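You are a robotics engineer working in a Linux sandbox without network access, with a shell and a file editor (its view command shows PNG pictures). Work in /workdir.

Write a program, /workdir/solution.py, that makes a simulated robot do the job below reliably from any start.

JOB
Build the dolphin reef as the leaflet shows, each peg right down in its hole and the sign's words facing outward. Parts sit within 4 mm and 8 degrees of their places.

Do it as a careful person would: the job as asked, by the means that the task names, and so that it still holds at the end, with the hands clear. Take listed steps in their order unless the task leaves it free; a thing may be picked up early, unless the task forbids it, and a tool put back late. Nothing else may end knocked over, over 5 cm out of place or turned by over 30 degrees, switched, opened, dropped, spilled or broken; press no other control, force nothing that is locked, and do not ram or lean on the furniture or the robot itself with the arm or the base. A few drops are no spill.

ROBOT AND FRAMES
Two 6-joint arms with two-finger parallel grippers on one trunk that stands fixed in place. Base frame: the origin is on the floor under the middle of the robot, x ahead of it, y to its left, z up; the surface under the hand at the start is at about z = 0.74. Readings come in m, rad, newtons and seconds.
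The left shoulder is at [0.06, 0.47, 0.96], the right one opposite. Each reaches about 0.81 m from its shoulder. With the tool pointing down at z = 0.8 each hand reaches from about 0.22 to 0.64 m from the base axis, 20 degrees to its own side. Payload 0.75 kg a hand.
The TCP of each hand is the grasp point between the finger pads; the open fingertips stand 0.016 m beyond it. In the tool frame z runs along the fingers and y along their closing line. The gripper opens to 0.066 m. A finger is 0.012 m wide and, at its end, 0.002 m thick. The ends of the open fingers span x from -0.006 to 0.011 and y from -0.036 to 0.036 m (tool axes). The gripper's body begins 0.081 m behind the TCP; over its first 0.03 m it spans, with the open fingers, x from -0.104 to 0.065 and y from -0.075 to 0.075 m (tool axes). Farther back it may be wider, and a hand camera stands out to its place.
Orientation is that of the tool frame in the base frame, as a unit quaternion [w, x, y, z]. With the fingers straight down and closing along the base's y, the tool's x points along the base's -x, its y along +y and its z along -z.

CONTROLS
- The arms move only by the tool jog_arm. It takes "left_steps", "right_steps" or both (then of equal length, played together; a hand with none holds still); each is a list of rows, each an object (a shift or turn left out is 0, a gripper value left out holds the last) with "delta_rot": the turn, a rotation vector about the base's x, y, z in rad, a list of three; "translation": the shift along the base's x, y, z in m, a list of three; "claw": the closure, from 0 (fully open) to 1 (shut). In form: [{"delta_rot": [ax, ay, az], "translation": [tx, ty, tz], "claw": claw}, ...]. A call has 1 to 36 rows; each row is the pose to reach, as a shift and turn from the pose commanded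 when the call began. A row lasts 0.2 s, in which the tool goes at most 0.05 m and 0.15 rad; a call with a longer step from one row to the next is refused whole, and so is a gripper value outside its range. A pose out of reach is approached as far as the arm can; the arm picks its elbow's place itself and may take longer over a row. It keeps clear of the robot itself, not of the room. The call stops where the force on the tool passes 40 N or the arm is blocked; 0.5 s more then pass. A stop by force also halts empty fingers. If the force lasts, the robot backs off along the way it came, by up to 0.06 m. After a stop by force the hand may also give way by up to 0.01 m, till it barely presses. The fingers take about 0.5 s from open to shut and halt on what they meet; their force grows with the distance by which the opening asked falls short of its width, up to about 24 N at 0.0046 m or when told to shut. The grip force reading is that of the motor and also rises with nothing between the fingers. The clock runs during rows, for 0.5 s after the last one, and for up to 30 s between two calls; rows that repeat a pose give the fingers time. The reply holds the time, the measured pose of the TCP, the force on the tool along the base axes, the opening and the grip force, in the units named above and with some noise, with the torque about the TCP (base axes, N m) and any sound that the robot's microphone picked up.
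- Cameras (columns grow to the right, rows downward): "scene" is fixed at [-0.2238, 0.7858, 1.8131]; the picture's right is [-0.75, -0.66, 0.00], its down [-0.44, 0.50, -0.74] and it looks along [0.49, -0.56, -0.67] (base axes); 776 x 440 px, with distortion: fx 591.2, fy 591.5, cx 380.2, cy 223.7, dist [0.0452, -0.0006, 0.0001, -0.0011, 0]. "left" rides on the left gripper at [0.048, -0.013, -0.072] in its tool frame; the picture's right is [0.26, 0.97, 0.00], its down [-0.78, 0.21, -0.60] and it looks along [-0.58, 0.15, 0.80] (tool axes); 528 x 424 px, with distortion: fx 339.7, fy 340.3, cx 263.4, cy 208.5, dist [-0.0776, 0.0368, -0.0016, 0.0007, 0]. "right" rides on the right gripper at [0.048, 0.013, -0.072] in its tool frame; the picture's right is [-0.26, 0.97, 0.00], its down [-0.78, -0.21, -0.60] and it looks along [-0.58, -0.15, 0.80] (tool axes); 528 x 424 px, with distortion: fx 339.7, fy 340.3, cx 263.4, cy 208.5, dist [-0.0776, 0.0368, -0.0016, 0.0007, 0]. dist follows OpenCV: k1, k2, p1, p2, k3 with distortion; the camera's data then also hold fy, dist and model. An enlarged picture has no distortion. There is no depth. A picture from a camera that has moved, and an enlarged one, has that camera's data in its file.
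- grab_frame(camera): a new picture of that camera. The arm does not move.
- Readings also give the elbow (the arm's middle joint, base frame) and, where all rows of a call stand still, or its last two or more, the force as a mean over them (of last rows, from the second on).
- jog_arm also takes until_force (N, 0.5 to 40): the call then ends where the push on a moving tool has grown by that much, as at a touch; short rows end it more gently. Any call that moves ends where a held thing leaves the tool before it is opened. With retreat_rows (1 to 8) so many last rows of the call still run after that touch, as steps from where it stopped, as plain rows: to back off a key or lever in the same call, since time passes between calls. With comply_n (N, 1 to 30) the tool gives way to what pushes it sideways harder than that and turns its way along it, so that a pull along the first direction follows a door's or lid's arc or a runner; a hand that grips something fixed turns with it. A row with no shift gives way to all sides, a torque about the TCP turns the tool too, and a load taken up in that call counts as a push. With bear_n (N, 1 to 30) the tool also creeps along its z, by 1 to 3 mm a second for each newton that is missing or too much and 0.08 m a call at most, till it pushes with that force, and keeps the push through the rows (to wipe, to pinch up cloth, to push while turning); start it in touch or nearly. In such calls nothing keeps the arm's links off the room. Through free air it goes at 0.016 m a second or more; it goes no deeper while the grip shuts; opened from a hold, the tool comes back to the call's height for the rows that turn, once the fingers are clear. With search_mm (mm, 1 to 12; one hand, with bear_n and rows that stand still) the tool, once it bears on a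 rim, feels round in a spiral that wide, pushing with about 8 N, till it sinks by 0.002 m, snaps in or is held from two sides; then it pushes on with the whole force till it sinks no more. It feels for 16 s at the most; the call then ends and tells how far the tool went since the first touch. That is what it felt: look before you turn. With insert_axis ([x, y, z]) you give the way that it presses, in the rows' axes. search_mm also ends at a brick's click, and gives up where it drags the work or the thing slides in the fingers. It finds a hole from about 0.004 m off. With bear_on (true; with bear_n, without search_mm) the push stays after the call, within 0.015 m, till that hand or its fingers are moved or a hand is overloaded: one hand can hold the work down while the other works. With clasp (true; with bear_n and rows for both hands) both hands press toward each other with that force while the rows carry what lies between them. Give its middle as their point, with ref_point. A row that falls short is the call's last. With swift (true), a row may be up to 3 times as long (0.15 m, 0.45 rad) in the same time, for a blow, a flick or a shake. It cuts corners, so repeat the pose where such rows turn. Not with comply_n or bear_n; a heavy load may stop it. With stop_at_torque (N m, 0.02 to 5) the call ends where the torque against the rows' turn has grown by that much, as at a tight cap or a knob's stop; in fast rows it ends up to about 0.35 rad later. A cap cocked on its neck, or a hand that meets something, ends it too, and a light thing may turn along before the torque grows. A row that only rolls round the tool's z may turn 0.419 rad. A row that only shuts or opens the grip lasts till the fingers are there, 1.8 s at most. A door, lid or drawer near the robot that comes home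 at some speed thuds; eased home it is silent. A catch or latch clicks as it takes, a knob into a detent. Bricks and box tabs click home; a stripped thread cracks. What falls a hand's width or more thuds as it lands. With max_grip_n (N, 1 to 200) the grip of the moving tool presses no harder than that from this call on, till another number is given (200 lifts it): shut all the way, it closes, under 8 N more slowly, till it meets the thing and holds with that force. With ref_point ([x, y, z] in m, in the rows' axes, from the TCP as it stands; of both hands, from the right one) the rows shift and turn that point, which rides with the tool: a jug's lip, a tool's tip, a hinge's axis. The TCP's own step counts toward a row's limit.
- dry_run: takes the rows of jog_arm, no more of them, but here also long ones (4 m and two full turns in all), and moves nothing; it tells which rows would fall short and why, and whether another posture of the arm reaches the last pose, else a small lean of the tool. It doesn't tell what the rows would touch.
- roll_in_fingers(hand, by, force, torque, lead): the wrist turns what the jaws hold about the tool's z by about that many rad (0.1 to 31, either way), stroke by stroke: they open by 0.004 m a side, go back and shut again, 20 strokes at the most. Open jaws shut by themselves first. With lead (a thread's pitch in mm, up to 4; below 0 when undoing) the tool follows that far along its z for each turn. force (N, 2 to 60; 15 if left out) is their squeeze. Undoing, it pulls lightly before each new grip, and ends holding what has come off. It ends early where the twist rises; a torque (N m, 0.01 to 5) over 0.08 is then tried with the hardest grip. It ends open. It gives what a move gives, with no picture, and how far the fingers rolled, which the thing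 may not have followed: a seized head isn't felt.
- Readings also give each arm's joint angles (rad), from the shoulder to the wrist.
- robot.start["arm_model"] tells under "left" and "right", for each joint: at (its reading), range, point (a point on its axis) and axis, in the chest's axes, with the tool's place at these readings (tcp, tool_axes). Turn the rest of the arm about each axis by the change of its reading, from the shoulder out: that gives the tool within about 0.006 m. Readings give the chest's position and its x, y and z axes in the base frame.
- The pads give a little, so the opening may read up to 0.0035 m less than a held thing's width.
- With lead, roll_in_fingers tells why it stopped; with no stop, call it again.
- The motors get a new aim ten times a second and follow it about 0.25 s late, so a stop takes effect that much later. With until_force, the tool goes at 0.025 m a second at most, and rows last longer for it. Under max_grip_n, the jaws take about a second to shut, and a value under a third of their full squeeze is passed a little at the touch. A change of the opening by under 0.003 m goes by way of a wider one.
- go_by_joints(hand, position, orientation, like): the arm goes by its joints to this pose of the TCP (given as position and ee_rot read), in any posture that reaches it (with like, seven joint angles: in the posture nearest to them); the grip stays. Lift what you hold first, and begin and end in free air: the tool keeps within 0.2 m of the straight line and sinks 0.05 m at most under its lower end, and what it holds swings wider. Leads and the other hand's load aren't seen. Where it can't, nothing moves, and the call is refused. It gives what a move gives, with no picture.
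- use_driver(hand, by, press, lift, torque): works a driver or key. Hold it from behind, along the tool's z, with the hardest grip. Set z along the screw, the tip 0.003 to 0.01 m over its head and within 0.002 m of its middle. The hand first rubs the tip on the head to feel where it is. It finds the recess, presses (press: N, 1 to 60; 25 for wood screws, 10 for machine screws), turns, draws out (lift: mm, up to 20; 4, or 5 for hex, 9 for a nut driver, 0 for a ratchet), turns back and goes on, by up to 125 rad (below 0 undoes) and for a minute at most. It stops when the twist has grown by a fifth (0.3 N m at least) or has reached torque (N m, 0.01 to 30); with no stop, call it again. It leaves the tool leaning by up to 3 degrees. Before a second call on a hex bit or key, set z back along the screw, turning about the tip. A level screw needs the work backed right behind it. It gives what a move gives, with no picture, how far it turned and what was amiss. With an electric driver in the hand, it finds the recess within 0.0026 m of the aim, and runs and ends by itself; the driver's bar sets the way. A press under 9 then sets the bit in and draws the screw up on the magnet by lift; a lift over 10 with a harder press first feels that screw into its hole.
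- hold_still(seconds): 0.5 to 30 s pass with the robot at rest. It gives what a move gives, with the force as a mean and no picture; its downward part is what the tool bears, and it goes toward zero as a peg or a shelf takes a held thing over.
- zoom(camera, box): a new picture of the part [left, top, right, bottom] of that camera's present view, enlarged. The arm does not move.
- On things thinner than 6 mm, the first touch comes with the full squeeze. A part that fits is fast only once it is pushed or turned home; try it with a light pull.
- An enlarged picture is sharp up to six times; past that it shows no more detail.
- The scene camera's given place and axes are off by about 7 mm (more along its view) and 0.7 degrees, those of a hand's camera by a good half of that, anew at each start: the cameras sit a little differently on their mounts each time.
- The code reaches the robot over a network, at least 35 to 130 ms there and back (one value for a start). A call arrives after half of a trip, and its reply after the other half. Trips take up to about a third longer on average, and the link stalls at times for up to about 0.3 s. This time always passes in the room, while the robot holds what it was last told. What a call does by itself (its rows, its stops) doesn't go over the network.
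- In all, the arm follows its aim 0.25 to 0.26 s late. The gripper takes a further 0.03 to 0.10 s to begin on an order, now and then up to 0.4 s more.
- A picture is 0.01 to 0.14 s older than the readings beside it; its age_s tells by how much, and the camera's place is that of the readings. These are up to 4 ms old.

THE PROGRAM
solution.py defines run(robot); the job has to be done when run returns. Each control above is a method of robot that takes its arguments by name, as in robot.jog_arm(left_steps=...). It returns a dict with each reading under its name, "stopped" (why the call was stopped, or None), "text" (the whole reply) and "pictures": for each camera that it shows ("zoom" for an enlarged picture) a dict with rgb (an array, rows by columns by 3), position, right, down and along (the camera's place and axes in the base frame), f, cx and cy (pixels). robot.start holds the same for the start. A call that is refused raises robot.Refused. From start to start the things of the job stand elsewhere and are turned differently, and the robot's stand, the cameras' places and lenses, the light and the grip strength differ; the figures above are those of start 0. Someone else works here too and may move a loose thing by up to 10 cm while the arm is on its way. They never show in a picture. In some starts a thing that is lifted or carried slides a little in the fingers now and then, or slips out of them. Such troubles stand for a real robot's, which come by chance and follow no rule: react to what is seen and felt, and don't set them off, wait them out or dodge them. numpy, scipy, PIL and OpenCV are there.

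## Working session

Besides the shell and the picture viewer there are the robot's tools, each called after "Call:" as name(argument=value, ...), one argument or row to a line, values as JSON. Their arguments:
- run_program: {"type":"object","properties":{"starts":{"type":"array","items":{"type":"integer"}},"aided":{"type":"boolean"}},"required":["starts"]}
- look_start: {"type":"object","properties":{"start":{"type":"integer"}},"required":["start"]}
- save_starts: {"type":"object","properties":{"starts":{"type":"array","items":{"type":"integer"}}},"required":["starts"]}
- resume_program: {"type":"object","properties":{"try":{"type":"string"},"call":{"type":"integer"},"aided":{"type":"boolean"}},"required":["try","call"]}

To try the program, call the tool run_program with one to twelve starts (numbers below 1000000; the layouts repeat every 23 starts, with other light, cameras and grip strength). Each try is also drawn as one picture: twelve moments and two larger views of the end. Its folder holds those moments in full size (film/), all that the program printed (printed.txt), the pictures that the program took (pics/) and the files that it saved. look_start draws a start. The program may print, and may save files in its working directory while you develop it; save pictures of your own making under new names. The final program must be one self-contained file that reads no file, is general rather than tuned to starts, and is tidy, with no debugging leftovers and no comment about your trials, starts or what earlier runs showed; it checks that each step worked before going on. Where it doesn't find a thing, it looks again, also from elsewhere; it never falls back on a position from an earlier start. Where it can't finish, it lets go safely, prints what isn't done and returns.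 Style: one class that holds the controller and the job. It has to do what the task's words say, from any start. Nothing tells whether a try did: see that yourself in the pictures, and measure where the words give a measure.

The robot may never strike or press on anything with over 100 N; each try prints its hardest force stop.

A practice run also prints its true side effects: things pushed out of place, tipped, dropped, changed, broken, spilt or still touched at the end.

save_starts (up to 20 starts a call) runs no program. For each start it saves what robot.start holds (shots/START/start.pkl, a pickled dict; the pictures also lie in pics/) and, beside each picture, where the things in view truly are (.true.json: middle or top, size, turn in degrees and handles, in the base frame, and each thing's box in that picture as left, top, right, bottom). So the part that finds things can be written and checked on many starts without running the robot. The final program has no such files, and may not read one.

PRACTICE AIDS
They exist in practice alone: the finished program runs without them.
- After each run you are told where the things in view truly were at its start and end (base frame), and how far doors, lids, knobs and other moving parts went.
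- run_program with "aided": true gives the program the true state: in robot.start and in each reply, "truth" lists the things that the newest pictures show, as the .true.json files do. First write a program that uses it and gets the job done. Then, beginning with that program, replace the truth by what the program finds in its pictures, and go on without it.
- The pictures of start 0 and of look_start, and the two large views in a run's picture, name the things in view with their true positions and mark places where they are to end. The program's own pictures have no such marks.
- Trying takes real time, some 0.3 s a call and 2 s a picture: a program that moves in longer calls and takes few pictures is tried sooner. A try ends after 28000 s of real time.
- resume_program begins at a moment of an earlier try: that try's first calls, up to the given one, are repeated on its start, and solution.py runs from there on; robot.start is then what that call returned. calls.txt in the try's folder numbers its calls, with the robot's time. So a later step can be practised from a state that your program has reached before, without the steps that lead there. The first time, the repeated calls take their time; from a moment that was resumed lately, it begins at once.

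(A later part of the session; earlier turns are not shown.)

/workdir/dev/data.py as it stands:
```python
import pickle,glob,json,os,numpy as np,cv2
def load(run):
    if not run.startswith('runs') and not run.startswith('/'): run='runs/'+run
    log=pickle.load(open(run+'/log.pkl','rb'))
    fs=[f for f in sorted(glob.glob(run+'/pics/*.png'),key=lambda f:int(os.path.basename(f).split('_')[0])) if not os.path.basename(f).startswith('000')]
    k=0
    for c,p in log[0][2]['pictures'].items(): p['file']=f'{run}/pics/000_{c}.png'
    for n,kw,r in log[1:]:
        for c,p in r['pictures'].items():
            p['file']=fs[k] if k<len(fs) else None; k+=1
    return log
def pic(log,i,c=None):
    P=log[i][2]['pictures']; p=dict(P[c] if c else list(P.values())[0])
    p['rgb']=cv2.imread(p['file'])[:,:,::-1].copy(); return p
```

```bash
cd /workdir && cat src/h_find.py
```

```text
    # ------------------------------------------------------------ finding

    def forget(self, name):
        """Gives a thing up for lost; what stands in its holes will be found again along with it."""
        spot = self.middle(name)
        for child in [child for child in self.things() if self.parent[child] == name]:
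            rider = name, self.local[child]
            self.forget(child)
            self.riders[child] = rider
        self.last_seen = spot
        for record in (self.local, self.parent, self.riders):
            record.pop(name, None)

    def support(self, point):
        """The height of what lies under a point: a fixture's top or the table."""
        for name in set(FIXTURES) & set(self.local):
            if distances(self.fields[name], apply(inv(self.place(name)), point) * (1, 1, 0) - 0.01 * UP) < 0:
                return self.place(name)[2, 3]
        return TABLE

    def watch(self, camera, part=None, at=None, size=None):
        """Takes a picture and fits the camera to its own fingers and to all that stands still, but for the part."""
        view = self.look(camera, at, size)
        if at is None:
            self.fit([view], [finger for finger, (hand, _) in FINGERS.items() if hand == camera], 0.35)
        self.fit([view], [name for name in self.things() if name != part and self.parent[name] not in HANDS], 0.3)
        return view

    def blobs(self, view, name):
        """Places on the bench where the view shows a thing's colour and nothing known accounts for it."""
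        solid, camera, cell = self.solids[name], self.place(view.camera), 4 * MM
        grid = np.stack(np.meshgrid(np.arange(0.18, 0.86, cell), np.arange(-0.7, 0.62, cell), [TABLE + 0.02]), -1)[:, :, 0]
        pixels = project(view, apply(inv(camera), grid)).astype(np.float32)
        colours = cv2.remap(blurred(view, 2), pixels.clip(-9, 2000), None, cv2.INTER_LINEAR, None, cv2.BORDER_REPLICATE)
        score = likeness(colours, solid.piece_paints[0]) * np.all((pixels > 0) & (pixels < view.size), -1)
        solids, *balls = self.screens(view.camera)
        if name in LEAFLET:
            around = cv2.medianBlur(colours.clip(0, 255).astype(np.uint8), 25)
            score *= np.minimum(norm(np.log((colours + 15) / (around + 15.0))) / 0.4, 1) ** 2
            solids = {other: solid for other, solid in solids.items() if other not in FIXTURES}
        tinted = score > 0.1
        score[tinted] *= in_sight((solids, *balls), camera[:3, 3], 1.05 * grid[tinted] - 0.05 * camera[:3, 3])
        score, spots = cv2.GaussianBlur(score, (0, 0), 10 if name in FIXTURES else 3.5), []
        while score.max() > 0.2 and len(spots) < 6:
            spots.append(grid.reshape(-1, 3)[score.argmax()])
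            score[norm(grid - spots[-1]) < max(solid.radius, 0.05)] = 0
        return spots

    def guesses(self, view, name, spot, turns):
        """The few best poses near a spot, of those turned so, as (score, name, pose)."""
        solid, camera, floor, found = self.solids[name], self.place(view.camera), self.support(spot), []
        eye, pixel = camera[:3, 3], project(view, apply(inv(camera), spot))
        step = int(np.clip(view.f / norm(spot - eye) * (6 if name in FIXTURES else 1.6) * MM, 1, 6))

        def centred(R, pixel):
            T, ray = resting(solid, R, floor * UP), camera[:3, :3] @ np.r_[pixel - view.centre, view.f]
            return shift(*(eye + ray * (apply(T, solid.centre) - eye)[2] / ray[2])[:2], 0) @ T

        for R in turns:
            T = inv(camera) @ centred(R, pixel)
            points, normals, edges = outline(solid, inv(T)[:3, 3], solid.radius / (20 if name in FIXTURES else 10))
            scores = shift_scores(view, *pixel_gradients(view, T, points, normals)[:2], solid.paint[edges], step, 26)
            offset = step * (np.array(np.unravel_index(scores.argmax(), scores.shape)[::-1]) - 26)
            found.append((scores.max(), name, centred(R, pixel + offset)))
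        return sorted(found, key=lambda guess: -guess[0])[:5]

    def try_guess(self, view, name, T):
        """How well an unplaced thing agrees with the view once it is fitted from a guess, and the belief then."""
        prior, tilted, level = self.belief(), T[2, 2] < 0.9999, pose(T[:3, :3].T, self.solids[name].centre)
        self.put(name, None, T, 0.05, 0.05)
        self.loosen(name, (60, 60, 8 * tilted), (10 * tilted, 10 * tilted, 12), level)
        names = [name]
        for part in LEAFLET:
            if part in self.riders and self.riders[part][0] in names and part not in self.local:
                self.put(part, *self.riders[part], (0.5, 0.5, 0.2), (1, 1, 1.5))
                names.append(part)
        guess, results = self.belief(), []
        for step in (6, 3):
            self.refine([view], names, guess, np.zeros(STATES), step)
            results.append((self.agreement(view, name) - 0.02 * tilted, self.belief()))
        self.believe(prior)
        return max(results, key=lambda result: result[0])

    def identify(self, view, names, spot, least=GOOD_FIT):
        """Finds which of some unplaced things the view shows near a spot, if any, and how it lies or leans."""
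        guesses, best = [], (least, self.belief())
        for name in names:
            turns = rz(np.arange(-135, -40, 5) * DEG) if name in FIXTURES else [
                rz(yaw * DEG) @ R for R in self.rests[name] for yaw in range(0, 360, 15)]
            guesses += self.guesses(view, name, spot, turns)
        for scatter in (0.3, 0.15, 0):
            guesses = sorted(guesses, key=lambda guess: -guess[0])[:6]
            fits = [self.try_guess(view, name, T) for score, name, T in guesses if score > max(0.22, 0.8 * guesses[0][0])]
            best = max([best, *fits], key=lambda result: result[0])
            if best[0] > SURE_FIT or guesses[0][0] < 0.38 or names[0] in FIXTURES or not scatter:
                break
            guesses = [leaning for _, name, T in guesses[:4] for leaning in self.guesses(
                view, name, apply(T, self.solids[name].centre),
                Rotation.from_rotvec(self.random.normal(0, scatter, (40, 3))).as_matrix() @ T[:3, :3])[:2]]
        self.believe(best[1])
        return best[0] > least

    def agreement(self, view, name, whole=True):
        """How well a thing's outline lies on the view's edges; taken as a whole, less where much of it is hidden."""
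        trace = self.trace(view, name, self.screens(view.camera))
        if trace is None:
            return 0
        step = int(np.clip(0.7 * MM / trace.pixel_size, 1, 3))
        edges = find_edges(view, trace.pixels, trace.directions, trace.paints, step, 4)
        sureness = match_edges(*edges, np.zeros(len(trace.pixels)), 1.5 * step)[1]
        return sureness.mean() * (min(1, 0.3 + trace.share) if whole else 1)

    def missing(self):
        return [name for name in (*FIXTURES, *LEAFLET) if name not in self.local and name not in self.riders]

    def review(self, view, part=None):
        """Forgets the loose things, other than the part, that should be in plain view and are not."""
        for trace in self.traces([view], [name for name in self.things() if not self.parent[name] and name != part]):
            if trace.share > 0.6 and len(trace.points) > 30 and self.agreement(view, trace.name) < POOR_FIT:
                self.forget(trace.name)

    def scan(self, camera):
        """Looks for the missing things with one camera from where it is, paint by paint."""
        if camera in HANDS:
            self.open_wide(camera)
        view = self.watch(camera)
        self.review(view)
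        for paint in dict.fromkeys(self.solids[name].piece_paints[0] for name in self.missing()):
            tried = []
            while names := [name for name in self.missing() if self.solids[name].piece_paints[0] == paint]:
                spots = [s for s in self.blobs(view, names[0]) if all(norm(s - other) > 0.04 for other in tried)]
                if not spots or len(tried) > len(names) + 1:
                    break
                closer = view if names[0] in FIXTURES else self.look(camera, spots[0], 0.22)
                if not self.identify(closer, names, spots[0]):
                    tried.append(spots[0])

    def survey(self):
        """Looks over the bench from above its near edge till nothing is missing."""
        for hand, y, yaw in LOOKOUTS:
            if self.missing() and not self.held(hand):
                camera = pose(rz(yaw * DEG) @ ry(146 * DEG) @ rz(np.pi / 2), (0.2, y, 1.16))
                self.travel(hand, self.joints_for(hand, camera @ inv(self.local[f"{hand} camera"])))
                self.scan(hand)

    def free_hand(self, spot):
        """The empty hand on the side of a spot, or else the other."""
        hand = "right" if spot[1] < 0 else "left"
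        return OTHER[hand] if self.held(hand) else hand

    def scan_over(self, spot):
        """Looks for the missing things from steeply above a spot."""
        hand = self.free_hand(spot)
        goal = self.viewpoint(hand, np.array([[*spot[:2], TABLE + 0.05]]), None, 0.3, lambda sight: 3 * sight[..., 2])
        if goal is not None:
            self.travel(hand, goal)
            self.scan(hand)

    def search(self):
        """Looks for the missing things from one place after another, first where one was last seen."""
        spots = [np.array([x, y]) for y in np.linspace(-0.5, 0.5, 7) for x in (0.35, 0.52, 0.68)]
        looks = [self.survey, functools.partial(self.scan, "scene")]
        if self.last_seen is not None:
            spots.sort(key=lambda spot: norm(spot - self.last_seen[:2]))
            looks.insert(0, functools.partial(self.scan_over, self.last_seen))
        for look in looks + [functools.partial(self.scan_over, spot) for spot in spots]:
            if not self.missing():
                return
            look()
        if self.missing():
            raise Trouble(f"cannot find the {' or the '.join(self.missing())}")

    def read_sign(self, view):
        """Turns the sign's frame round where the view shows its words on the other face; tells whether it did."""
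        T, camera = self.place("sign"), self.place(view.camera)
        facing = unit(apply(inv(T), camera[:3, 3]))[1]
        grid = np.stack(np.meshgrid(np.arange(-28, 29), [4 * np.sign(facing)], [7, 12, 13, 14, 19]), -1)[0]
        points = apply(T, grid * MM)
        pixels = project(view, apply(inv(camera), points)).astype(np.float32)
        shown = in_sight(self.screens(view.camera), camera[:3, 3], points.reshape(-1, 3), "sign").reshape(-1, 5).all(1)
        shown &= np.all((pixels > 0) & (pixels < view.size), (1, 2))
        if abs(facing) < 0.35 or shown.mean() < 0.4 or self.agreement(view, "sign", whole=False) < 0.3:
            return False
        light = np.log(cv2.remap(blurred(view, 2), pixels[shown], None, cv2.INTER_LINEAR).sum(-1) + 15)
        worded = np.median(light[:, ::4].mean(1) - light[:, 1:4].mean(1)) > 0.06
        if worded == (facing < 0):
            return False
        self.put("sign", self.parent["sign"], self.local["sign"] @ pose(rz(np.pi)), 1.5, 1.5)
        return True

    def locate(self, view, part):
        """Fits a part to a view, and identifies it anew where it fits badly; tells whether it is there."""
        self.fit([view], [part])
        fit, before, spot = self.agreement(view, part, whole=False), self.belief(), self.middle(part)
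        if self.parent[part]:
            return fit > POOR_FIT
        if fit < SURE_FIT:
            self.forget(part)
            if self.identify(view, [part], spot, max(fit + 0.05, GOOD_FIT)):
                return True
            self.believe(before)
        return fit > 0.3

    def inspect(self, part):
        """Takes a close look at a part, from its flat side if it may be, and searches for it if it has gone."""
        for _ in range(4):
            self.search()
            T, spot = self.place(part), self.middle(part)
            hand = self.free_hand(spot)
            goal = self.viewpoint(hand, apply(T, self.corners[part]), part, 0.26,
                                  lambda sight: 3 * np.abs(sight[..., 2] + 0.7) - 2 * np.abs(sight @ T[:3, 1]))
            if goal is None:
                return
            self.travel(hand, goal)
            self.open_wide(hand)
            self.review(self.watch(hand, part), part)
            if part in self.local:
                self.loosen(part, (1, 1, 0.3), (0.5, 0.5, 2), pose(T[:3, :3].T))
                view = self.look(hand, spot, 0.2)
                if not self.locate(view, part):
                    self.forget(part)
                elif part == "sign":
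                    self.read_sign(view)
            if not self.missing():
                return
        raise Trouble(f"the {part} cannot be made out")
```

```bash
cd /workdir && cat src/i_job.py src/z_run.py
```

```text
    # ------------------------------------------------------------ handling

    def home_in(self, hand, goal, stride=0.008):
        """Glides to a pose, and again while the readings show the tool off it."""
        for _ in range(3):
            self.glide(hand, goal, stride)
            if norm((self.place(hand) - goal)[:3, 3]) < 1.8 * MM:
                break

    def confirm(self, hand, part, expected):
        """Fits a part to the hand's own picture, and makes sure that it is still where it was expected."""
        view = self.watch(hand, part)
        self.fit([view], [part])
        moved = norm(apply(self.place(part), self.corners[part]) - apply(expected, self.corners[part])).max()
        if self.agreement(view, part, whole=False) < POOR_FIT or moved > 0.025:
            raise Trouble(f"the {part} is not where it was expected")

    def grasp(self, hand, part, grip):
        """Closes in on a part under the eye of the hand's camera, and shuts the fingers on it."""
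        expected, self.grip[hand] = self.place(part), grip
        self.set_opening(hand, grip.opening)
        self.travel(hand, self.joints_for(hand, expected @ grip.pose @ shift(0, 0, -STANDOFF)))
        self.confirm(hand, part, expected)
        self.glide(hand, self.place(part) @ grip.pose @ shift(0, 0, -0.045), relax=False)
        self.home_in(hand, self.place(part) @ grip.pose)
        self.confirm(hand, part, expected)
        if norm((self.place(part) @ grip.pose - self.place(hand))[:3, 3]) > 2.2 * MM:
            self.home_in(hand, self.place(part) @ grip.pose)
        self.set_opening(hand, 0)
        if abs(self.opening[hand] + MM - grip.width) > 4 * MM:
            raise Trouble(f"the {hand} hand has no good hold of the {part}")
        tips = shift(*FINGERTIP)
        miss = to_twist(inv(self.place(part) @ grip.pose @ tips) @ self.place(hand) @ tips) * (1, 0, 1, 0, 1, 0)
        self.put(part, hand, tips @ inv(grip.hold @ tips @ from_twist(miss)), 0.2, 0.3)

    def let_go(self, hand):
        """Opens the fingers and draws the hand back along them, as far as there is room."""
        self.set_opening(hand, max(self.grip[hand].opening, self.opening[hand]))
        way = self.place(hand) @ shift(0, 0, -np.linspace(0, STANDOFF, 14))
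        q = self.joints_for(hand, way)
        steps = np.cumprod(joint_room(q) > -0.06).sum()
        if steps > 1:
            self.glide(hand, way[steps - 1])

    def track(self, hand, views, mm, degrees):
        """Fits the held part, which may have slid and turned so much, or far more; tells whether it is made out."""
        part, prior, best = self.held(hand), self.belief(), None
        if self.opening[hand] < 2 * MM:
            raise Trouble(f"the {part} has slipped out of the {hand} hand")
        across = 0.2 if part not in ROUND_PARTS and abs(self.local[part][1, 1]) > 0.9 else 0.5
        tips = inv(self.local[part]) @ shift(*FINGERTIP)
        for pivot in (None, 0, -20, 20, -40, 40, -65, 65):
            self.believe(prior)
            if pivot is not None:
                self.local[part], mm, degrees = self.local[part] @ tips @ pose(ry(pivot * DEG)) @ inv(tips), 5, 10
            self.loosen(part, mm * np.array([1, across, 1]), degrees * np.array([across, 1, across]), tips)
            quality = self.fit(views, [part]) - (0 if pivot is None else 0.15 if pivot else 0.04)
            if best is None or quality > best[0]:
                best = quality, self.belief()
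            if best[0] > (SURE_FIT if pivot is None else 0.3):
                break
        self.believe(best[1])
        return best[0] > POOR_FIT

    def check_hold(self, hand, mm, degrees):
        self.track(hand, [self.watch(hand)], mm, degrees)

    def carry(self, hand, T):
        self.travel(hand, self.joints_for(hand, T @ inv(self.local[self.held(hand)])))

    def pick(self, part, careful):
        """Takes a part up from where it is; gives the hand that holds it."""
        if careful or self.parent[part] is None:
            self.inspect(part)
        _, hand, grip = self.plan_pick(part)
        self.grasp(hand, part, grip)
        self.glide(hand, shift(0, 0, 0.033) @ self.place(hand), 0.005)
        self.check_hold(hand, 2, 6)
        return hand

    def hand_over(self, giver, part, meeting, grip):
        self.carry(giver, meeting)
        self.check_hold(giver, 0.5, 1.5)
        self.grasp(OTHER[giver], part, grip)
        self.let_go(giver)
        self.check_hold(OTHER[giver], 2, 4)

    def lay_down(self, hand):
        part, T = self.held(hand), self.plan_laying(hand)
        self.carry(hand, shift(0, 0, 0.035) @ T)
        self.glide(hand, T @ inv(self.local[part]), 0.005)
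        self.attach(part, None)
        self.loosen(part, 3, 5)
        self.let_go(hand)

    # ------------------------------------------------------------ pegging

    def peg_error(self, part):
        """The twist from the mouth of a part's hole to the tip of its peg."""
        return to_twist(inv(self.seat(part)) @ self.place(part) @ PEG_TIP)

    def move_peg(self, hand, part, height, stride, relax=True):
        """Glides the peg's tip to a height over the mouth of its hole."""
        self.glide(hand, self.seat(part) @ shift(0, 0, height + PEG_LENGTH) @ inv(self.local[part]), stride, relax)

    def post_observer(self, hand, part):
        """Sets the other hand's camera where it sees the peg and its hole across this hand's own line of sight."""
        seat, observer = self.seat(part), OTHER[hand]
        own = unit((seat - self.place(f"{hand} camera"))[:3, 3] * (1, 1, 0))
        goal = self.viewpoint(observer, apply(seat, block((-15, 15), (-8, 8), (2, 40)) * MM), part, 0.2,
                              lambda sight: 2 * np.abs(sight @ own) + 3 * np.abs(sight[..., 2] + 0.45))
        if goal is not None:
            self.travel(observer, goal)
        self.open_wide(observer)
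        self.watch(observer, part)

    def peg_views(self, hand, part):
        """Both hands' pictures of a part at its hole."""
        return [self.watch(OTHER[hand], part, apply(self.seat(part), 0.03 * UP), 0.13), self.watch(hand, part)]

    def watch_peg(self, hand, part, mm, degrees):
        """Fits the held part and what it goes into to both hands' pictures."""
        views, on = self.peg_views(hand, part), LEAFLET[part][0]
        if max(self.agreement(view, on, whole=False) for view in views) < POOR_FIT:
            raise Trouble(f"the {on} is not where it was expected")
        if not self.track(hand, views, mm, degrees):
            raise Trouble(f"the {part} cannot be made out in the {hand} hand")
        if part == "sign" and self.read_sign(views[0]):
            raise Trouble("the sign's words face inward")

    def line_up(self, hand, part, offset):
        """Steers the peg's tip over its hole, mostly by the light joints, and lets the arm's weight bring it down."""
        way = np.zeros(6)
        for _ in range(16):
            q, error = self.joints[hand], self.peg_error(part) - np.r_[offset, np.zeros(4)]
            J = adjoint(inv(self.local[part] @ PEG_TIP)) @ joint_twists(hand, q)
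            sinking = J[:, 1] / J[2, 1]
            if error[2] < 0:
                return
            if error[2] < 2.5 * MM and norm((error - error[2] * sinking)[:2]) < 0.45 * MM and way[1] > 0.5:
                self.read(self.robot.hold_still(seconds=float(1 + 2 * error[2] / MM)))
                if self.peg_error(part)[2] > error[2] - 0.3 * MM:
                    return
                continue
            weights = np.array([1, 1, 0.5, 0.02, 0.02, 0.03])
            A, miss = J * weights[:, None], weights * (min(error[2] - 0.2 * MM, 2 * MM) * sinking - error)
            step = 0.8 * np.linalg.solve(A.T @ A + np.diag(np.square([0.03, 0.05, 0.08, 0.01, 0.01, 0.01])), A.T @ miss)
            step[1] = max(step[1], 0)
            new = np.where(np.abs(step) * norm(A.T) > 0.15 * MM, np.sign(step), way)
            lead = friction_lead(hand, q, new) - friction_lead(hand, q, way)
            self.send(hand, [tool_pose(hand, solve_arm(hand, self.aim[hand]) + step + lead)] * 2)
            way = new

    def insert(self, hand, part, seat):
        """Finds the hole with the peg, pushes the part right down and lets go of it."""
        self.carry(hand, shift(0, 0, 0.035) @ seat)
        self.post_observer(hand, part)
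        self.check_hold(hand, 0.5, 1.5)
        for attempt in range(10):
            self.move_peg(hand, part, 7 * MM, 0.005)
            self.watch_peg(hand, part, 0.3 + (attempt > 0), 1 + 2 * (attempt > 0))
            if norm((self.peg_error(part) - (0, 0, 7 * MM, 0, 0, 0)) * (1, 1, 0.7, 0.08, 0.08, 0.08)) > 2.5 * MM:
                self.move_peg(hand, part, 7 * MM, 0.005)
            self.line_up(hand, part, 0.5 * MM * np.sqrt(max(attempt - 1, 0)) * rz(2.4 * attempt)[:2, 0])
            self.move_peg(hand, part, -10 * MM, 0.003, relax=False)
            if self.peg_error(part)[2] < -6.5 * MM:
                self.move_peg(hand, part, -PEG_LENGTH - 5 * MM, 0.003, relax=False)
                self.loosen(hand, 1.5, 0.4)
                self.watch_peg(hand, part, 1, 2)
                if self.is_seated(part, 2.5 * MM):
                    self.follow(hand, [self.joints_for(hand, self.place(part) @ inv(self.local[part]))])
                    self.attach(part, LEAFLET[part][0])
                    self.let_go(hand)
                    return
        raise Trouble(f"the peg of the {part} does not go into its hole")

    def is_seated(self, part, gap=1.3 * MM):
        error = to_twist(inv(self.seat(part)) @ self.place(part))
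        return norm(error[:2]) < 2.5 * MM and abs(error[2]) < gap and norm(error[3:]) < 6 * DEG

    def open_wide(self, hand):
        if self.opening[hand] < WIDE_OPEN - 4 * MM and self.clearance(hand, self.joints[hand][None], WIDE_OPEN) > 0.01:
            self.set_opening(hand, WIDE_OPEN)

    # ------------------------------------------------------------ the job

    def install(self, part, careful):
        """Takes a part to its hole, from hand to hand where need be, and checks that it stands there."""
        hand = self.parent[part] if self.parent[part] in HANDS else self.pick(part, careful)
        for _ in range(6):
            target, grip = self.plan_next(hand, part)
            if grip is None:
                break
            self.hand_over(hand, part, target, grip)
            hand = OTHER[hand]
        else:
            raise Trouble(f"no hand gets a useful hold of the {part}")
        self.insert(hand, part, target)
        self.loosen(part, (0.5, 0.5, 1), 1.5)
        if self.fit(self.peg_views(hand, part), [part]) < POOR_FIT or not self.is_seated(part):
            raise Trouble(f"the {part} is not right down in its hole")

    def recover(self, keep_hold):
        """After a trouble: sees what the hands still hold, gets them clear, and lays a part down unless it is kept."""
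        self.read(self.robot.hold_still(seconds=1.5))
        for hand in sorted(HANDS, key=lambda hand: bool(self.held(hand))):
            if self.held(hand) and self.opening[hand] < 2 * MM:
                self.forget(self.held(hand))
            if self.clearance(hand, self.joints[hand][None]) < 0.01:
                if self.held(hand) or hand not in self.grip:
                    self.glide(hand, shift(0, 0, 0.025) @ self.place(hand), 0.005)
                else:
                    self.let_go(hand)
            self.take_up_command(hand)
            if self.held(hand):
                self.check_hold(hand, 2, 6)
                if not keep_hold:
                    self.lay_down(hand)

    def attempt(self, step, *arguments):
        """Runs a step; tells whether it worked, and prints why not."""
        try:
            step(*arguments)
        except (Trouble, self.robot.Refused) as trouble:
            print(f"Trouble: {trouble}.")
            return False
        return True

    def prepare(self):
        """Finds the base, the boards and the parts."""
        for hand in HANDS:
            self.take_up_command(hand)
        self.travel("left", REST["left"])
        self.search()
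        self.bench = self.place("base")

    def next_part(self, part, careful):
        self.search()
        if careful and self.parent[part] == LEAFLET[part][0]:
            self.inspect(part)
        if self.parent[part] in HANDS or not self.is_seated(part):
            self.install(part, careful)
        self.done.append(part)

    def check_reef(self):
        """Looks the reef over with both hands; a part that does not stand in its hole counts as not done."""
        doubtful = set()
        for hand in HANDS:
            goal = self.viewpoint(hand, np.array([self.middle(part) for part in LEAFLET]) + 0.08 * UP, None, 0.3,
                                  lambda sight: 3 * np.abs(sight[..., 2] + 0.5) - sight[..., 0])
            if goal is not None:
                self.travel(hand, goal)
                self.open_wide(hand)
                view = self.watch(hand)
                for trace in self.traces([view], LEAFLET):
                    if trace.share > 0.5:
                        self.loosen(trace.name, (0.2, 0.2, 0.7), 0.5)
                        if self.fit([view], [trace.name]) < POOR_FIT or not self.is_seated(trace.name):
                            doubtful.add(trace.name)
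        for part in doubtful:
            self.inspect(part)
        self.done = [part for part in self.done if self.is_seated(part)]

    def withdraw(self):
        for hand in HANDS:
            self.travel(hand, REST[hand])

    def build(self):
        """Puts the parts in, in the leaflet's order, trying each several times."""
        failures = dict.fromkeys(LEAFLET, 0)
        going = any(self.attempt(self.prepare) for _ in range(2))
        while going and len(self.done) < len(LEAFLET):
            part = next(part for part in LEAFLET if part not in self.done)
            if not self.attempt(self.next_part, part, failures[part] > 0):
                self.attempt(self.recover, failures[part] % 3 < 2)
            elif len(self.done) == len(LEAFLET):
                self.attempt(self.check_reef)
            failures[part] += 1
            going = failures[part] < 9 or part in self.done
        self.attempt(self.withdraw)
        left_over = [part for part in LEAFLET if part not in self.done]
        print(f"Not done: {', '.join(left_over)}." if left_over else "The dolphin reef is built.")


def run(robot):
    ReefBuilder(robot).build()
```

```bash
cd /workdir && cat dev/harness.py dev/go.py dev/sh.py dev/off.py; cat mk py
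```

```text
import pickle,time,copy,os,traceback
np.set_printoptions(precision=1,suppress=True,linewidth=200)
TN={'green seaweed':'seaweed','pegged turtle':'turtle','title sign':'sign','large leaping dolphin':'large dolphin','medium leaping dolphin':'medium dolphin','small leaping dolphin':'small dolphin','reef base':'base'}
def tname(t): return ('coral board' if t['centre'][1]>0 else 'dolphin board') if t['name']=='drying board' else TN.get(t['name'],t['name'])
def tw(T): x=to_twist(T); return np.r_[x[:3]/MM,x[3:]/DEG]
class Tap:
    def __init__(s,robot):
        s.robot=robot; s.start=robot.start; s.Refused=robot.Refused; s.log=[]; s.truth={}; s.note('start',{},robot.start)
    def note(s,name,kw,r):
        o={k:v for k,v in r.items() if k!='pictures'}; o['pictures']={c:{k:v for k,v in p.items() if k!='rgb'} for c,p in r.get('pictures',{}).items()}
        s.log.append((name,kw,o))
        if 'left_position' in r: s.last=r
        for t in r.get('truth',[]): s.truth[tname(t)]=t
    def __getattr__(s,name):
        def f(**kw):
            r=getattr(s.robot,name)(**kw); s.note(name,kw,r); return r
        return f
def overlay(b,view,names=None,scale=1):
    im=cv2.resize(np.clip(view.image[:,:,::-1],0,255).astype(np.uint8),None,fx=scale,fy=scale,interpolation=cv2.INTER_CUBIC)
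    for t in b.traces([view],names or b.things()+list(FINGERS),3/scale):
        u=np.round((t.pixels+.5)*scale-.5).astype(int); im[u[:,1],u[:,0]]=(0,0,255) if t.name=='seaweed' else (0,255,0)
    return im
KEEP=('local','parent','bends','cov','joints','opening','aim','grip')
class Dev(ReefBuilder):
    def __init__(s,robot):
        s.t0=time.time(); s.out=open('dev.txt','w'); s.snaps=[]; s.brief=[]; super().__init__(Tap(robot))
    def say(s,*a,loud=False):
        t='[%d %.0fs] '%(len(s.robot.log)-1,s.robot.last['time_s'])+' '.join('%.2f'%x if isinstance(x,(float,np.floating)) else str(x) for x in a); s.out.write(t+'\n'); s.out.flush()
        if loud: print(t)
    def state(s): return copy.deepcopy({k:getattr(s,k) for k in KEEP})
    def look(s,*a,**k):
        v=super().look(*a,**k); v.call=len(s.robot.log)-1; return v
    def fit(s,views,names,*a,**k):
        st=s.state(); cam=views[0].camera; T0={n:s.relative(n,cam)[0] for n in names}; t=time.process_time(); q=super().fit(views,names,*a,**k)
        s.snaps.append(dict(calls=[v.call for v in views],names=list(names),before=st,after={k:v for k,v in s.state().items() if k!='cov'},q=q))
        if q and 'finger' not in names[0]: s.say('  fit#%d'%(len(s.snaps)-1),cam[0],names[0] if len(names)==1 else 'all',q,tw(inv(T0[names[-1]])@s.relative(names[-1],cam)[0]))
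        return q
    def agreement(s,view,name,**k):
        a=super().agreement(view,name,**k); s.ag.append((a,name))
        if k: s.say('  agree',name,a)
        return a
    ag=[]
    def identify(s,view,names,spot,*a):
        st=s.state(); t=time.process_time(); s.ag=[]; ok=super().identify(view,names,spot,*a)
        s.snaps.append(dict(calls=[view.call],names=list(names),spot=spot,before=st,after={k:v for k,v in s.state().items() if k!='cov'},q=sorted(s.ag)[::-1]))
        s.say('  identify#%d'%(len(s.snaps)-1),spot*100,ok,*['%s %.2f'%x[::-1] for x in sorted(s.ag)[::-1][:4]] or [names[0]],'%.1fs'%(time.process_time()-t)); return ok
    def pe(s,part): e=s.peg_error(part); return np.r_[e[:3]/MM,e[3:]/DEG]
    def read(s,r):
        super().read(r)
        if getattr(s,'lining',None): s.say('    line',s.robot.log[-1][0][:4],s.pe(s.lining[1]),'lag',1000*(solve_arm(s.lining[0],s.aim[s.lining[0]])-s.joints[s.lining[0]]-friction_lead(s.lining[0],s.joints[s.lining[0]],0)))
    def line_up(s,hand,part,*a):
        s.say('   line_up',s.pe(part)); s.lining=hand,part; s.pecks+=1
        try: return super().line_up(hand,part,*a)
        finally: s.lining=None
    pecks=0
    def move_peg(s,hand,part,h,*a,**k): super().move_peg(hand,part,h,*a,**k); s.say('   move_peg',h*1000,s.pe(part),s.robot.last[hand+'_force'])
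    def watch_peg(s,hand,part,*a): super().watch_peg(hand,part,*a); s.say('   watch_peg',s.pe(part),'hold',s.inhand(hand))
    def inhand(s,hand): return tw(inv(s.grip[hand].hold@shift(*FINGERTIP))@inv(s.local[s.held(hand)])@shift(*FINGERTIP))
    def check_hold(s,hand,*a,**k): r=super().check_hold(hand,*a,**k); s.say('  hold',s.inhand(hand),s.opening[hand]*1000); return r
    def grasp(s,hand,part,g):
        s.say(' grasp',hand,part,'at',apply(g.pose,FINGERTIP)*1000,'z',g.pose[:3,2],'y',g.pose[:3,1],'open',g.opening*1000); s.hands+=hand[0]
        try: super().grasp(hand,part,g)
        finally: s.say('  closed',s.opening[hand]*1000,'of',g.width*1000,s.inhand(hand) if s.held(hand) else '')
    hands=''
    def plan_pick(s,part):
        t=time.process_time(); r=super().plan_pick(part); s.say(' plan_pick',r[0],r[1],'%.1fs'%(time.process_time()-t)); s.cost=r[0]; return r
    def travel(s,hand,goal):
        t=time.process_time(); super().travel(hand,goal); s.say('  travel',hand,np.round(goal*10),'gap %.0f'%(1000*s.clearance(hand,s.joints[hand][None])[0]),'%.1fs'%(time.process_time()-t))
    def install(s,part,*a):
        s.say('INSTALL',part); s.pecks=0; s.hands=''; s.cost=0; t=s.robot.last['time_s']
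        try: super().install(part,*a); s.say(' SEATED',s.pe(part))
        finally: s.brief.append('%s %.0f %s p%d %.0fs'%(''.join(w[:3] for w in part.split()),s.cost,s.hands,s.pecks,s.robot.last['time_s']-t))
    def prepare(s): super().prepare(); s.say('PREPARED',s.errors() if s.robot.truth else '')
    def forget(s,n): s.say(' forget',n,'by',traceback.extract_stack()[-2].name); super().forget(n)
    def recover(s,*a): s.say('RECOVER',*a); super().recover(*a)
    def lay_down(s,*a): s.say(' LAY',*a); super().lay_down(*a)
    def inspect(s,*a): s.say(' inspect',*a); super().inspect(*a)
    def check_reef(s):
        s.say('CHECK'); super().check_reef()
        for p in LEAFLET: s.say('  ',p,s.pe(p))
    def attempt(s,step,*a):
        def f(*a):
            try: step(*a)
            except Exception as e: s.say('FAILED',step.__name__,repr(e),[x.name for x in traceback.extract_tb(e.__traceback__)]); print('[%d]'%(len(s.robot.log)-1),end=' '); raise
        return super().attempt(f,*a)
    def errors(s):
        o=[]
        for n in SHAPES:
            t=s.robot.truth.get(n)
            if n not in s.local: o.append(n+' MISSING'); continue
            if t is None: o.append(n+' no truth'); continue
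            T=s.place(n); e=(s.middle(n)-t['centre'])*1000; dy=(np.arctan2(T[1,0],T[0,0])/DEG-t['yaw']+(90 if n in PLANTS else 180))%(180 if n in PLANTS else 360)-(90 if n in PLANTS else 180); dt=np.arccos(min(T[2,2],1))/DEG-t['tilt']
            if norm(e)>6 or abs(dy)>5 or abs(dt)>5: o.append('%s %s yaw %.0f tilt %.0f/%.0f'%(n,e,dy,dt,t['tilt']))
        return '; '.join(o)
    def from_truth(s):
        T=s.robot.truth
        for n in SHAPES:
            if n in T and T[n]['tilt']==0 and n not in s.local:
                P=pose(rz(T[n]['yaw']*DEG),T[n]['centre'])@shift(*-s.solids[n].centre); P[2,3]={'base':.782,'coral board':.76,'dolphin board':.76}.get(n,.76+DRYING[n][1][2]*MM if n in DRYING else .753)
                s.put(n,None,P,(1,1,0.05),(0.02,0.02,0.7))
        for p,(n,at) in DRYING.items():
            if n not in s.local and p in s.local: s.put(n,None,s.place(p)@shift(*-np.array(at)*MM),(1.5,1.5,0.05),(0.02,0.02,0.7))
    def close(s):
        pickle.dump(s.robot.log,open('log.pkl','wb')); pickle.dump(s.snaps,open('snaps.pkl','wb')); print(' | '.join(s.brief)); print('real %.0f s, cpu %.0f s'%(time.time()-s.t0,time.process_time()))
def run(robot):
    b=Dev(robot)
    try: main(b)
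    finally: b.close()
def main(b): b.build()
from off import *
R=Run(sys.argv[1]); ims=[]
for a in sys.argv[2:]:
    if a[0]=='c': v=R.view(int(a[1:])); ims.append(label(np.clip(v.image[:,:,::-1],0,255).astype(np.uint8),a)); continue
    for v in R.at(int(a.strip('b')),'before' if 'b' in a else 'after'): ims.append(label(overlay(R.b,v,scale=int(os.environ.get('Z',1))),a))
sheet(ims,int(os.environ.get('C',3)))
import sys,glob; sys.path.insert(0,'/workdir/dev')
from data import load,pic
for f in sorted(glob.glob('/workdir/src/*.py')): pass
SRC=''.join(open(f).read() for f in sorted(glob.glob('/workdir/src/*.py')))+open('/workdir/dev/harness.py').read()
open('/workdir/tmp/all.py','w').write(SRC); exec(compile(SRC,'/workdir/tmp/all.py','exec'))
_df=distance_field
def distance_field(solid):
    import hashlib; f='/workdir/tmp/df_%s.pkl'%hashlib.md5(solid.verts.tobytes()).hexdigest()[:10]
    if not os.path.exists(f): pickle.dump(_df(solid),open(f,'wb'))
    return pickle.load(open(f,'rb'))
class Run:
    def __init__(s,name):
        s.dir=glob.glob('/workdir/runs/'+name)[-1]; s.L=load(s.dir); st=dict(s.L[0][2]); st['pictures']={c:pic(s.L,0,c) for c in st['pictures']}
        s.b=ReefBuilder(SimpleNamespace(start=st))
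        if os.path.exists(s.dir+'/snaps.pkl'): s.snaps=pickle.load(open(s.dir+'/snaps.pkl','rb'))
    def view(s,i):
        c=s.L[i][1]['camera']; return make_view(c if c=='scene' else c+' camera',pic(s.L,i),s.b.whites[c])
    def at(s,k,when='after'):
        s.b.__dict__.update(copy.deepcopy(s.snaps[k]['before'])); s.b.__dict__.update(copy.deepcopy(s.snaps[k][when])); return [s.view(i) for i in s.snaps[k]['calls']]
def sheet(ims,cols=3,out='/workdir/tmp/m.png',scale=1):
    h=max(i.shape[0] for i in ims); w=max(i.shape[1] for i in ims); cols=min(cols,len(ims)); S=np.zeros((-(-len(ims)//cols)*h,cols*w,3),np.uint8)
    for k,i in enumerate(ims): S[k//cols*h:][:i.shape[0],k%cols*w:k%cols*w+i.shape[1]]=i
    cv2.imwrite(out,cv2.resize(S,None,fx=scale,fy=scale,interpolation=cv2.INTER_AREA))
def label(im,t): cv2.putText(im,t,(4,16),0,0.55,(0,0,255),2); return im
def plot(curves,W=1200,H=260,title='',dots=True):
    im=np.full((H,W,3),255,np.uint8); X=np.concatenate([np.asarray(c[0],float) for c in curves]); Y=np.concatenate([np.asarray(c[1],float) for c in curves])
    x0,x1,y0,y1=np.nanmin(X),np.nanmax(X),np.nanmin(Y),np.nanmax(Y); f=lambda x,y:(int(40+(x-x0)/(x1-x0+1e-9)*(W-50)),int(H-18-(y-y0)/(y1-y0+1e-9)*(H-28)))
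    def ticks(a,b,n): s=10**np.floor(np.log10((b-a+1e-9)/n)); s*=next(m for m in (1,2,5,10) if (b-a)/(s*m)<=n); return np.arange(np.ceil(a/s),b/s+1e-9)*s
    for y in ticks(y0,y1,8): cv2.line(im,f(x0,y),f(x1,y),(220,220,220)); cv2.putText(im,'%g'%y,(0,f(0,y)[1]+4),0,0.38,(0,0,0))
    for x in ticks(x0,x1,W//60): cv2.line(im,f(x,y0),f(x,y1),(220,220,220)); cv2.putText(im,'%g'%x,(f(x,0)[0]-8,H-3),0,0.38,(0,0,0))
    for (x,y,*o),c in zip(curves,[(255,0,0),(0,150,0),(0,0,255),(0,0,0),(200,0,200),(0,170,220)]*9):
        P=[f(a,b) for a,b in zip(x,y) if np.isfinite(a+b)]
        if not o: cv2.polylines(im,[np.array(P)],False,c)
        for p in P: cv2.circle(im,p,1+bool(o),c,-1)
    cv2.putText(im,title,(50,14),0,0.5,(0,0,0)); return im
#!/bin/bash
cd /workdir; if [ -z "$1" ]; then cat src/*.py > solution.py; else cat src/[a-y]*.py dev/harness.py $(for a in "$@"; do echo dev/$a.py; done) > solution.py; fi; python3 -m py_compile solution.py; wc -l solution.py
#!/bin/bash
cd /workdir; OMP_NUM_THREADS=1 PYTHONPATH=$PYTHONPATH:/workdir/dev python3 "$@"
```

```bash
cd /workdir && grep -n -B14 -A2 "not where" runs/015_start115/dev.txt | head -70 | cut -c1-220
```

```text
194-[143 263s]    watch_peg [ -0.4   0.4 -13.1  -0.5   0.    0.2] hold [ 0.1 -0.1 -0.4 -0.2 -1.2 -0.1]
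195-[147 270s]   fit#135 l all 0.71 [ 0.1 -0.   0.2  0.  -0.  -0. ]
196-[148 270s]   fit#137 r all 0.88 [-0.  -0.2 -0.1  0.   0.  -0. ]
197-[148 270s]   fit#138 l orange coral 0.62 [ 0.2 -0.5 -0.   0.7 -0.1  0.2]
198-[148 270s]  SEATED [ -0.1   0.2 -13.    0.2  -0.1   0.5]
199-[148 270s] INSTALL short wave
200-[148 270s]  inspect short wave
201-[148 270s]  plan_pick 11.35 left 1.4s
202-[148 270s]  grasp left short wave at [ 7.8  0.  45. ] z [-0.2  0.9 -0.5] y [ 0.9  0.  -0.3] open 63.80
203-[151 281s]   travel left [  7.   8.  13. -14.   8. -15.] gap 17 0.1s
204-[152 281s]   fit#140 l all 0.74 [ 0.2 -0.5  0.9  0.1 -0.1 -0.1]
205-[152 281s]   fit#141 l short wave 0.00 [0. 0. 0. 0. 0. 0.]
206-[152 281s]   agree short wave 0.00
207-[152 281s]   closed 65.60 of 43.80 
208:[152 281s] FAILED next_part Trouble('the short wave is not where it was expected') ['f', 'next_part', 'install', 'install', 'pick', 'grasp', 'grasp', 'confirm']
209-[152 281s] RECOVER True
210-[155 285s] INSTALL short wave
211-[155 285s]  inspect short wave
212-[155 285s]  plan_pick 11.67 left 1.4s
213-[155 285s]  grasp left short wave at [ 7.8  0.  45. ] z [-0.2  0.9 -0.5] y [ 0.9  0.  -0.3] open 63.80
214-[157 290s]   travel left [  7.   8.  13. -14.   8. -15.] gap 19 0.0s
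215-[158 290s]   fit#143 l all 0.74 [-0.2  0.  -0.3  0.   0.  -0. ]
216-[158 290s]   fit#144 l short wave 0.00 [0. 0. 0. 0. 0. 0.]
217-[158 290s]   agree short wave 0.00
218-[158 290s]   closed 65.60 of 43.80 
219:[158 290s] FAILED next_part Trouble('the short wave is not where it was expected') ['f', 'next_part', 'install', 'install', 'pick', 'grasp', 'grasp', 'confirm']
220-[158 290s] RECOVER True
221-[161 294s] INSTALL short wave
222-[161 294s]  inspect short wave
223-[161 294s]  plan_pick 11.26 left 1.7s
224-[161 294s]  grasp left short wave at [ 7.5  0.  42. ] z [ 0.   0.9 -0.5] y [1. 0. 0.] open 65.00
225-[163 299s]   travel left [  6.   7.  15. -16.   6. -10.] gap 30 0.0s
226-[164 299s]   fit#146 l all 0.72 [ 0.   0.1  0.9 -0.  -0.1 -0. ]
227-[164 299s]   fit#147 l short wave 0.10 [0. 0. 0. 0. 0. 0.]
228-[164 299s]   agree short wave 0.06
229-[164 299s]   closed 65.60 of 45.00 
230:[164 299s] FAILED next_part Trouble('the short wave is not where it was expected') ['f', 'next_part', 'install', 'install', 'pick', 'grasp', 'grasp', 'confirm']
231-[164 299s] RECOVER False
232-[167 303s] INSTALL short wave
233-[167 303s]  inspect short wave
234-[167 303s]  plan_pick 11.23 left 1.6s
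235-[167 303s]  grasp left short wave at [ 7.8  0.  45. ] z [-0.2  0.9 -0.5] y [ 0.9  0.  -0.3] open 63.80
236-[169 308s]   travel left [  7.   8.  13. -14.   8. -15.] gap 17 0.0s
237-[170 308s]   fit#149 l all 0.75 [ 0.2 -0.7  0.6 -0.  -0.  -0.1]
238-[170 308s]   fit#150 l short wave 0.00 [0. 0. 0. 0. 0. 0.]
239-[170 308s]   agree short wave 0.00
240-[170 308s]   closed 65.60 of 43.80 
241:[170 308s] FAILED next_part Trouble('the short wave is not where it was expected') ['f', 'next_part', 'install', 'install', 'pick', 'grasp', 'grasp', 'confirm']
242-[170 308s] RECOVER True
243-[173 312s] INSTALL short wave
244-[173 312s]  inspect short wave
245-[173 312s]  plan_pick 11.62 left 1.7s
246-[173 312s]  grasp left short wave at [ 7.8  0.  45. ] z [-0.2  0.9 -0.5] y [ 0.9  0.  -0.3] open 63.80
247-[175 316s]   travel left [  7.   8.  13. -14.   8. -15.] gap 17 0.0s
248-[176 316s]   fit#152 l all 0.73 [-0.2 -0.1 -0.5 -0.   0.  -0. ]
249-[176 316s]   fit#153 l short wave 0.01 [0. 0. 0. 0. 0. 0.]
250-[176 316s]   agree short wave 0.01
251-[176 316s]   closed 65.60 of 43.80 
252:[176 316s] FAILED next_part Trouble('the short wave is not where it was expected') ['f', 'next_part', 'install', 'install', 'pick', 'grasp', 'grasp', 'confirm']
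253-[176 316s] RECOVER True
254-[179 320s] INSTALL short wave
255-[179 320s]  inspect short wave
256-[179 320s]  plan_pick 11.68 left 1.7s
257-[179 320s]  grasp left short wave at [ 7.5  0.  42. ] z [ 0.   0.9 -0.5] y [1. 0. 0.] open 65.00
258-[181 326s]   travel left [  6.   7.  15. -16.   6. -10.] gap 30 0.0s
259-[182 326s]   fit#155 l all 0.73 [-0.  -0.2  0.5 -0.1 -0.  -0. ]
260-[182 326s]   fit#156 l short wave 0.10 [0. 0. 0. 0. 0. 0.]
261-[182 326s]   agree short wave 0.04
262-[182 326s]   closed 65.60 of 45.00 
263:[182 326s] FAILED next_part Trouble('the short wave is not where it was expected') ['f', 'next_part', 'install', 'install', 'pick', 'grasp', 'grasp', 'confirm']
```

```bash
cd /workdir && grep -n "identify" runs/015_start115/dev.txt | cut -c1-220; Z=1 C=3 ./py dev/sh.py 015_start115 141 147 $(grep -o "identify#[0-9]*.*wave" runs/015_start115/dev.txt | sed 's/identify#\([0-9]*\).*/\1/')
```

```text
3:[5 16s]   identify#2 [ 58.4 -19.2  76. ] False base 0.39 base 0.36 base 0.16 base 0.14 0.5s
4:[5 16s]   identify#3 [ 44.8 -42.8  76. ] False base 0.11 base 0.10 base 0.10 base 0.10 0.5s
5:[5 16s]   identify#4 [ 62.  -43.2  76. ] False base 0.12 base 0.11 base 0.10 base 0.10 0.5s
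6:[5 16s]   identify#5 [ 85.6 -46.4  76. ] False dolphin board 0.35 dolphin board 0.32 dolphin board 0.32 dolphin board 0.32 1.6s
7:[5 16s]   identify#6 [ 44.  -42.8  76. ] True dolphin board 0.68 dolphin board 0.68 dolphin board 0.67 dolphin board 0.67 1.4s
8:[5 16s]   identify#7 [ 80.4 -30.8  76. ] False coral board 0.17 coral board 0.17 coral board 0.17 coral board 0.17 0.9s
9:[5 16s]   identify#8 [ 74.4 -55.6  76. ] False coral board 0.22 coral board 0.21 coral board 0.10 coral board 0.07 0.6s
10:[6 16s]   identify#9 [ 56.4 -45.6  76. ] False turtle 0.18 turtle 0.17 turtle 0.16 turtle 0.16 1.2s
11:[7 16s]   identify#10 [ 56.8 -39.6  76. ] False turtle 0.09 turtle 0.08 turtle 0.08 turtle 0.07 2.3s
12:[8 16s]   identify#11 [ 48.8 -38.   76. ] False turtle 0.23 turtle 0.23 turtle 0.23 turtle 0.22 3.5s
15:[10 34s]   identify#14 [ 55.6 -11.2  76. ] True base 0.70 base 0.69 base 0.69 base 0.69 0.3s
16:[10 34s]   identify#15 [58.  20.4 76. ] True coral board 0.56 coral board 0.56 coral board 0.56 coral board 0.56 0.5s
17:[11 34s]   identify#16 [78.8 26.4 76. ] True short wave 0.50 short wave 0.50 short wave 0.50 short wave 0.49 3.9s
18:[12 34s]   identify#17 [68.8 39.6 76. ] False medium wave 0.39 medium wave 0.29 medium wave 0.27 medium wave 0.25 1.5s
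19:[13 34s]   identify#18 [68.4 20.4 76. ] True medium wave 0.76 medium wave 0.75 medium wave 0.75 medium wave 0.75 1.3s
20:[14 34s]   identify#19 [ 30.8 -12.   76. ] True turtle 0.65 turtle 0.65 turtle 0.56 turtle 0.54 1.2s
23:[17 47s]   identify#22 [36.8 40.8 76. ] True seaweed 0.76 seaweed 0.76 seaweed 0.76 seaweed 0.76 0.7s
24:[18 47s]   identify#23 [69.2 40.8 76. ] False tall wave 0.29 tall wave 0.29 0.7s
25:[19 47s]   identify#24 [54.8 38.8 76. ] False tall wave 0.27 tall wave 0.25 tall wave 0.17 tall wave 0.14 1.1s
28:[22 54s]   identify#27 [69.2 41.2 76. ] False tall wave 0.29 tall wave 0.29 0.6s
29:[23 54s]   identify#28 [54.4 39.6 76. ] True tall wave 0.81 tall wave 0.29 tall wave 0.23 tall wave 0.11 0.8s
```

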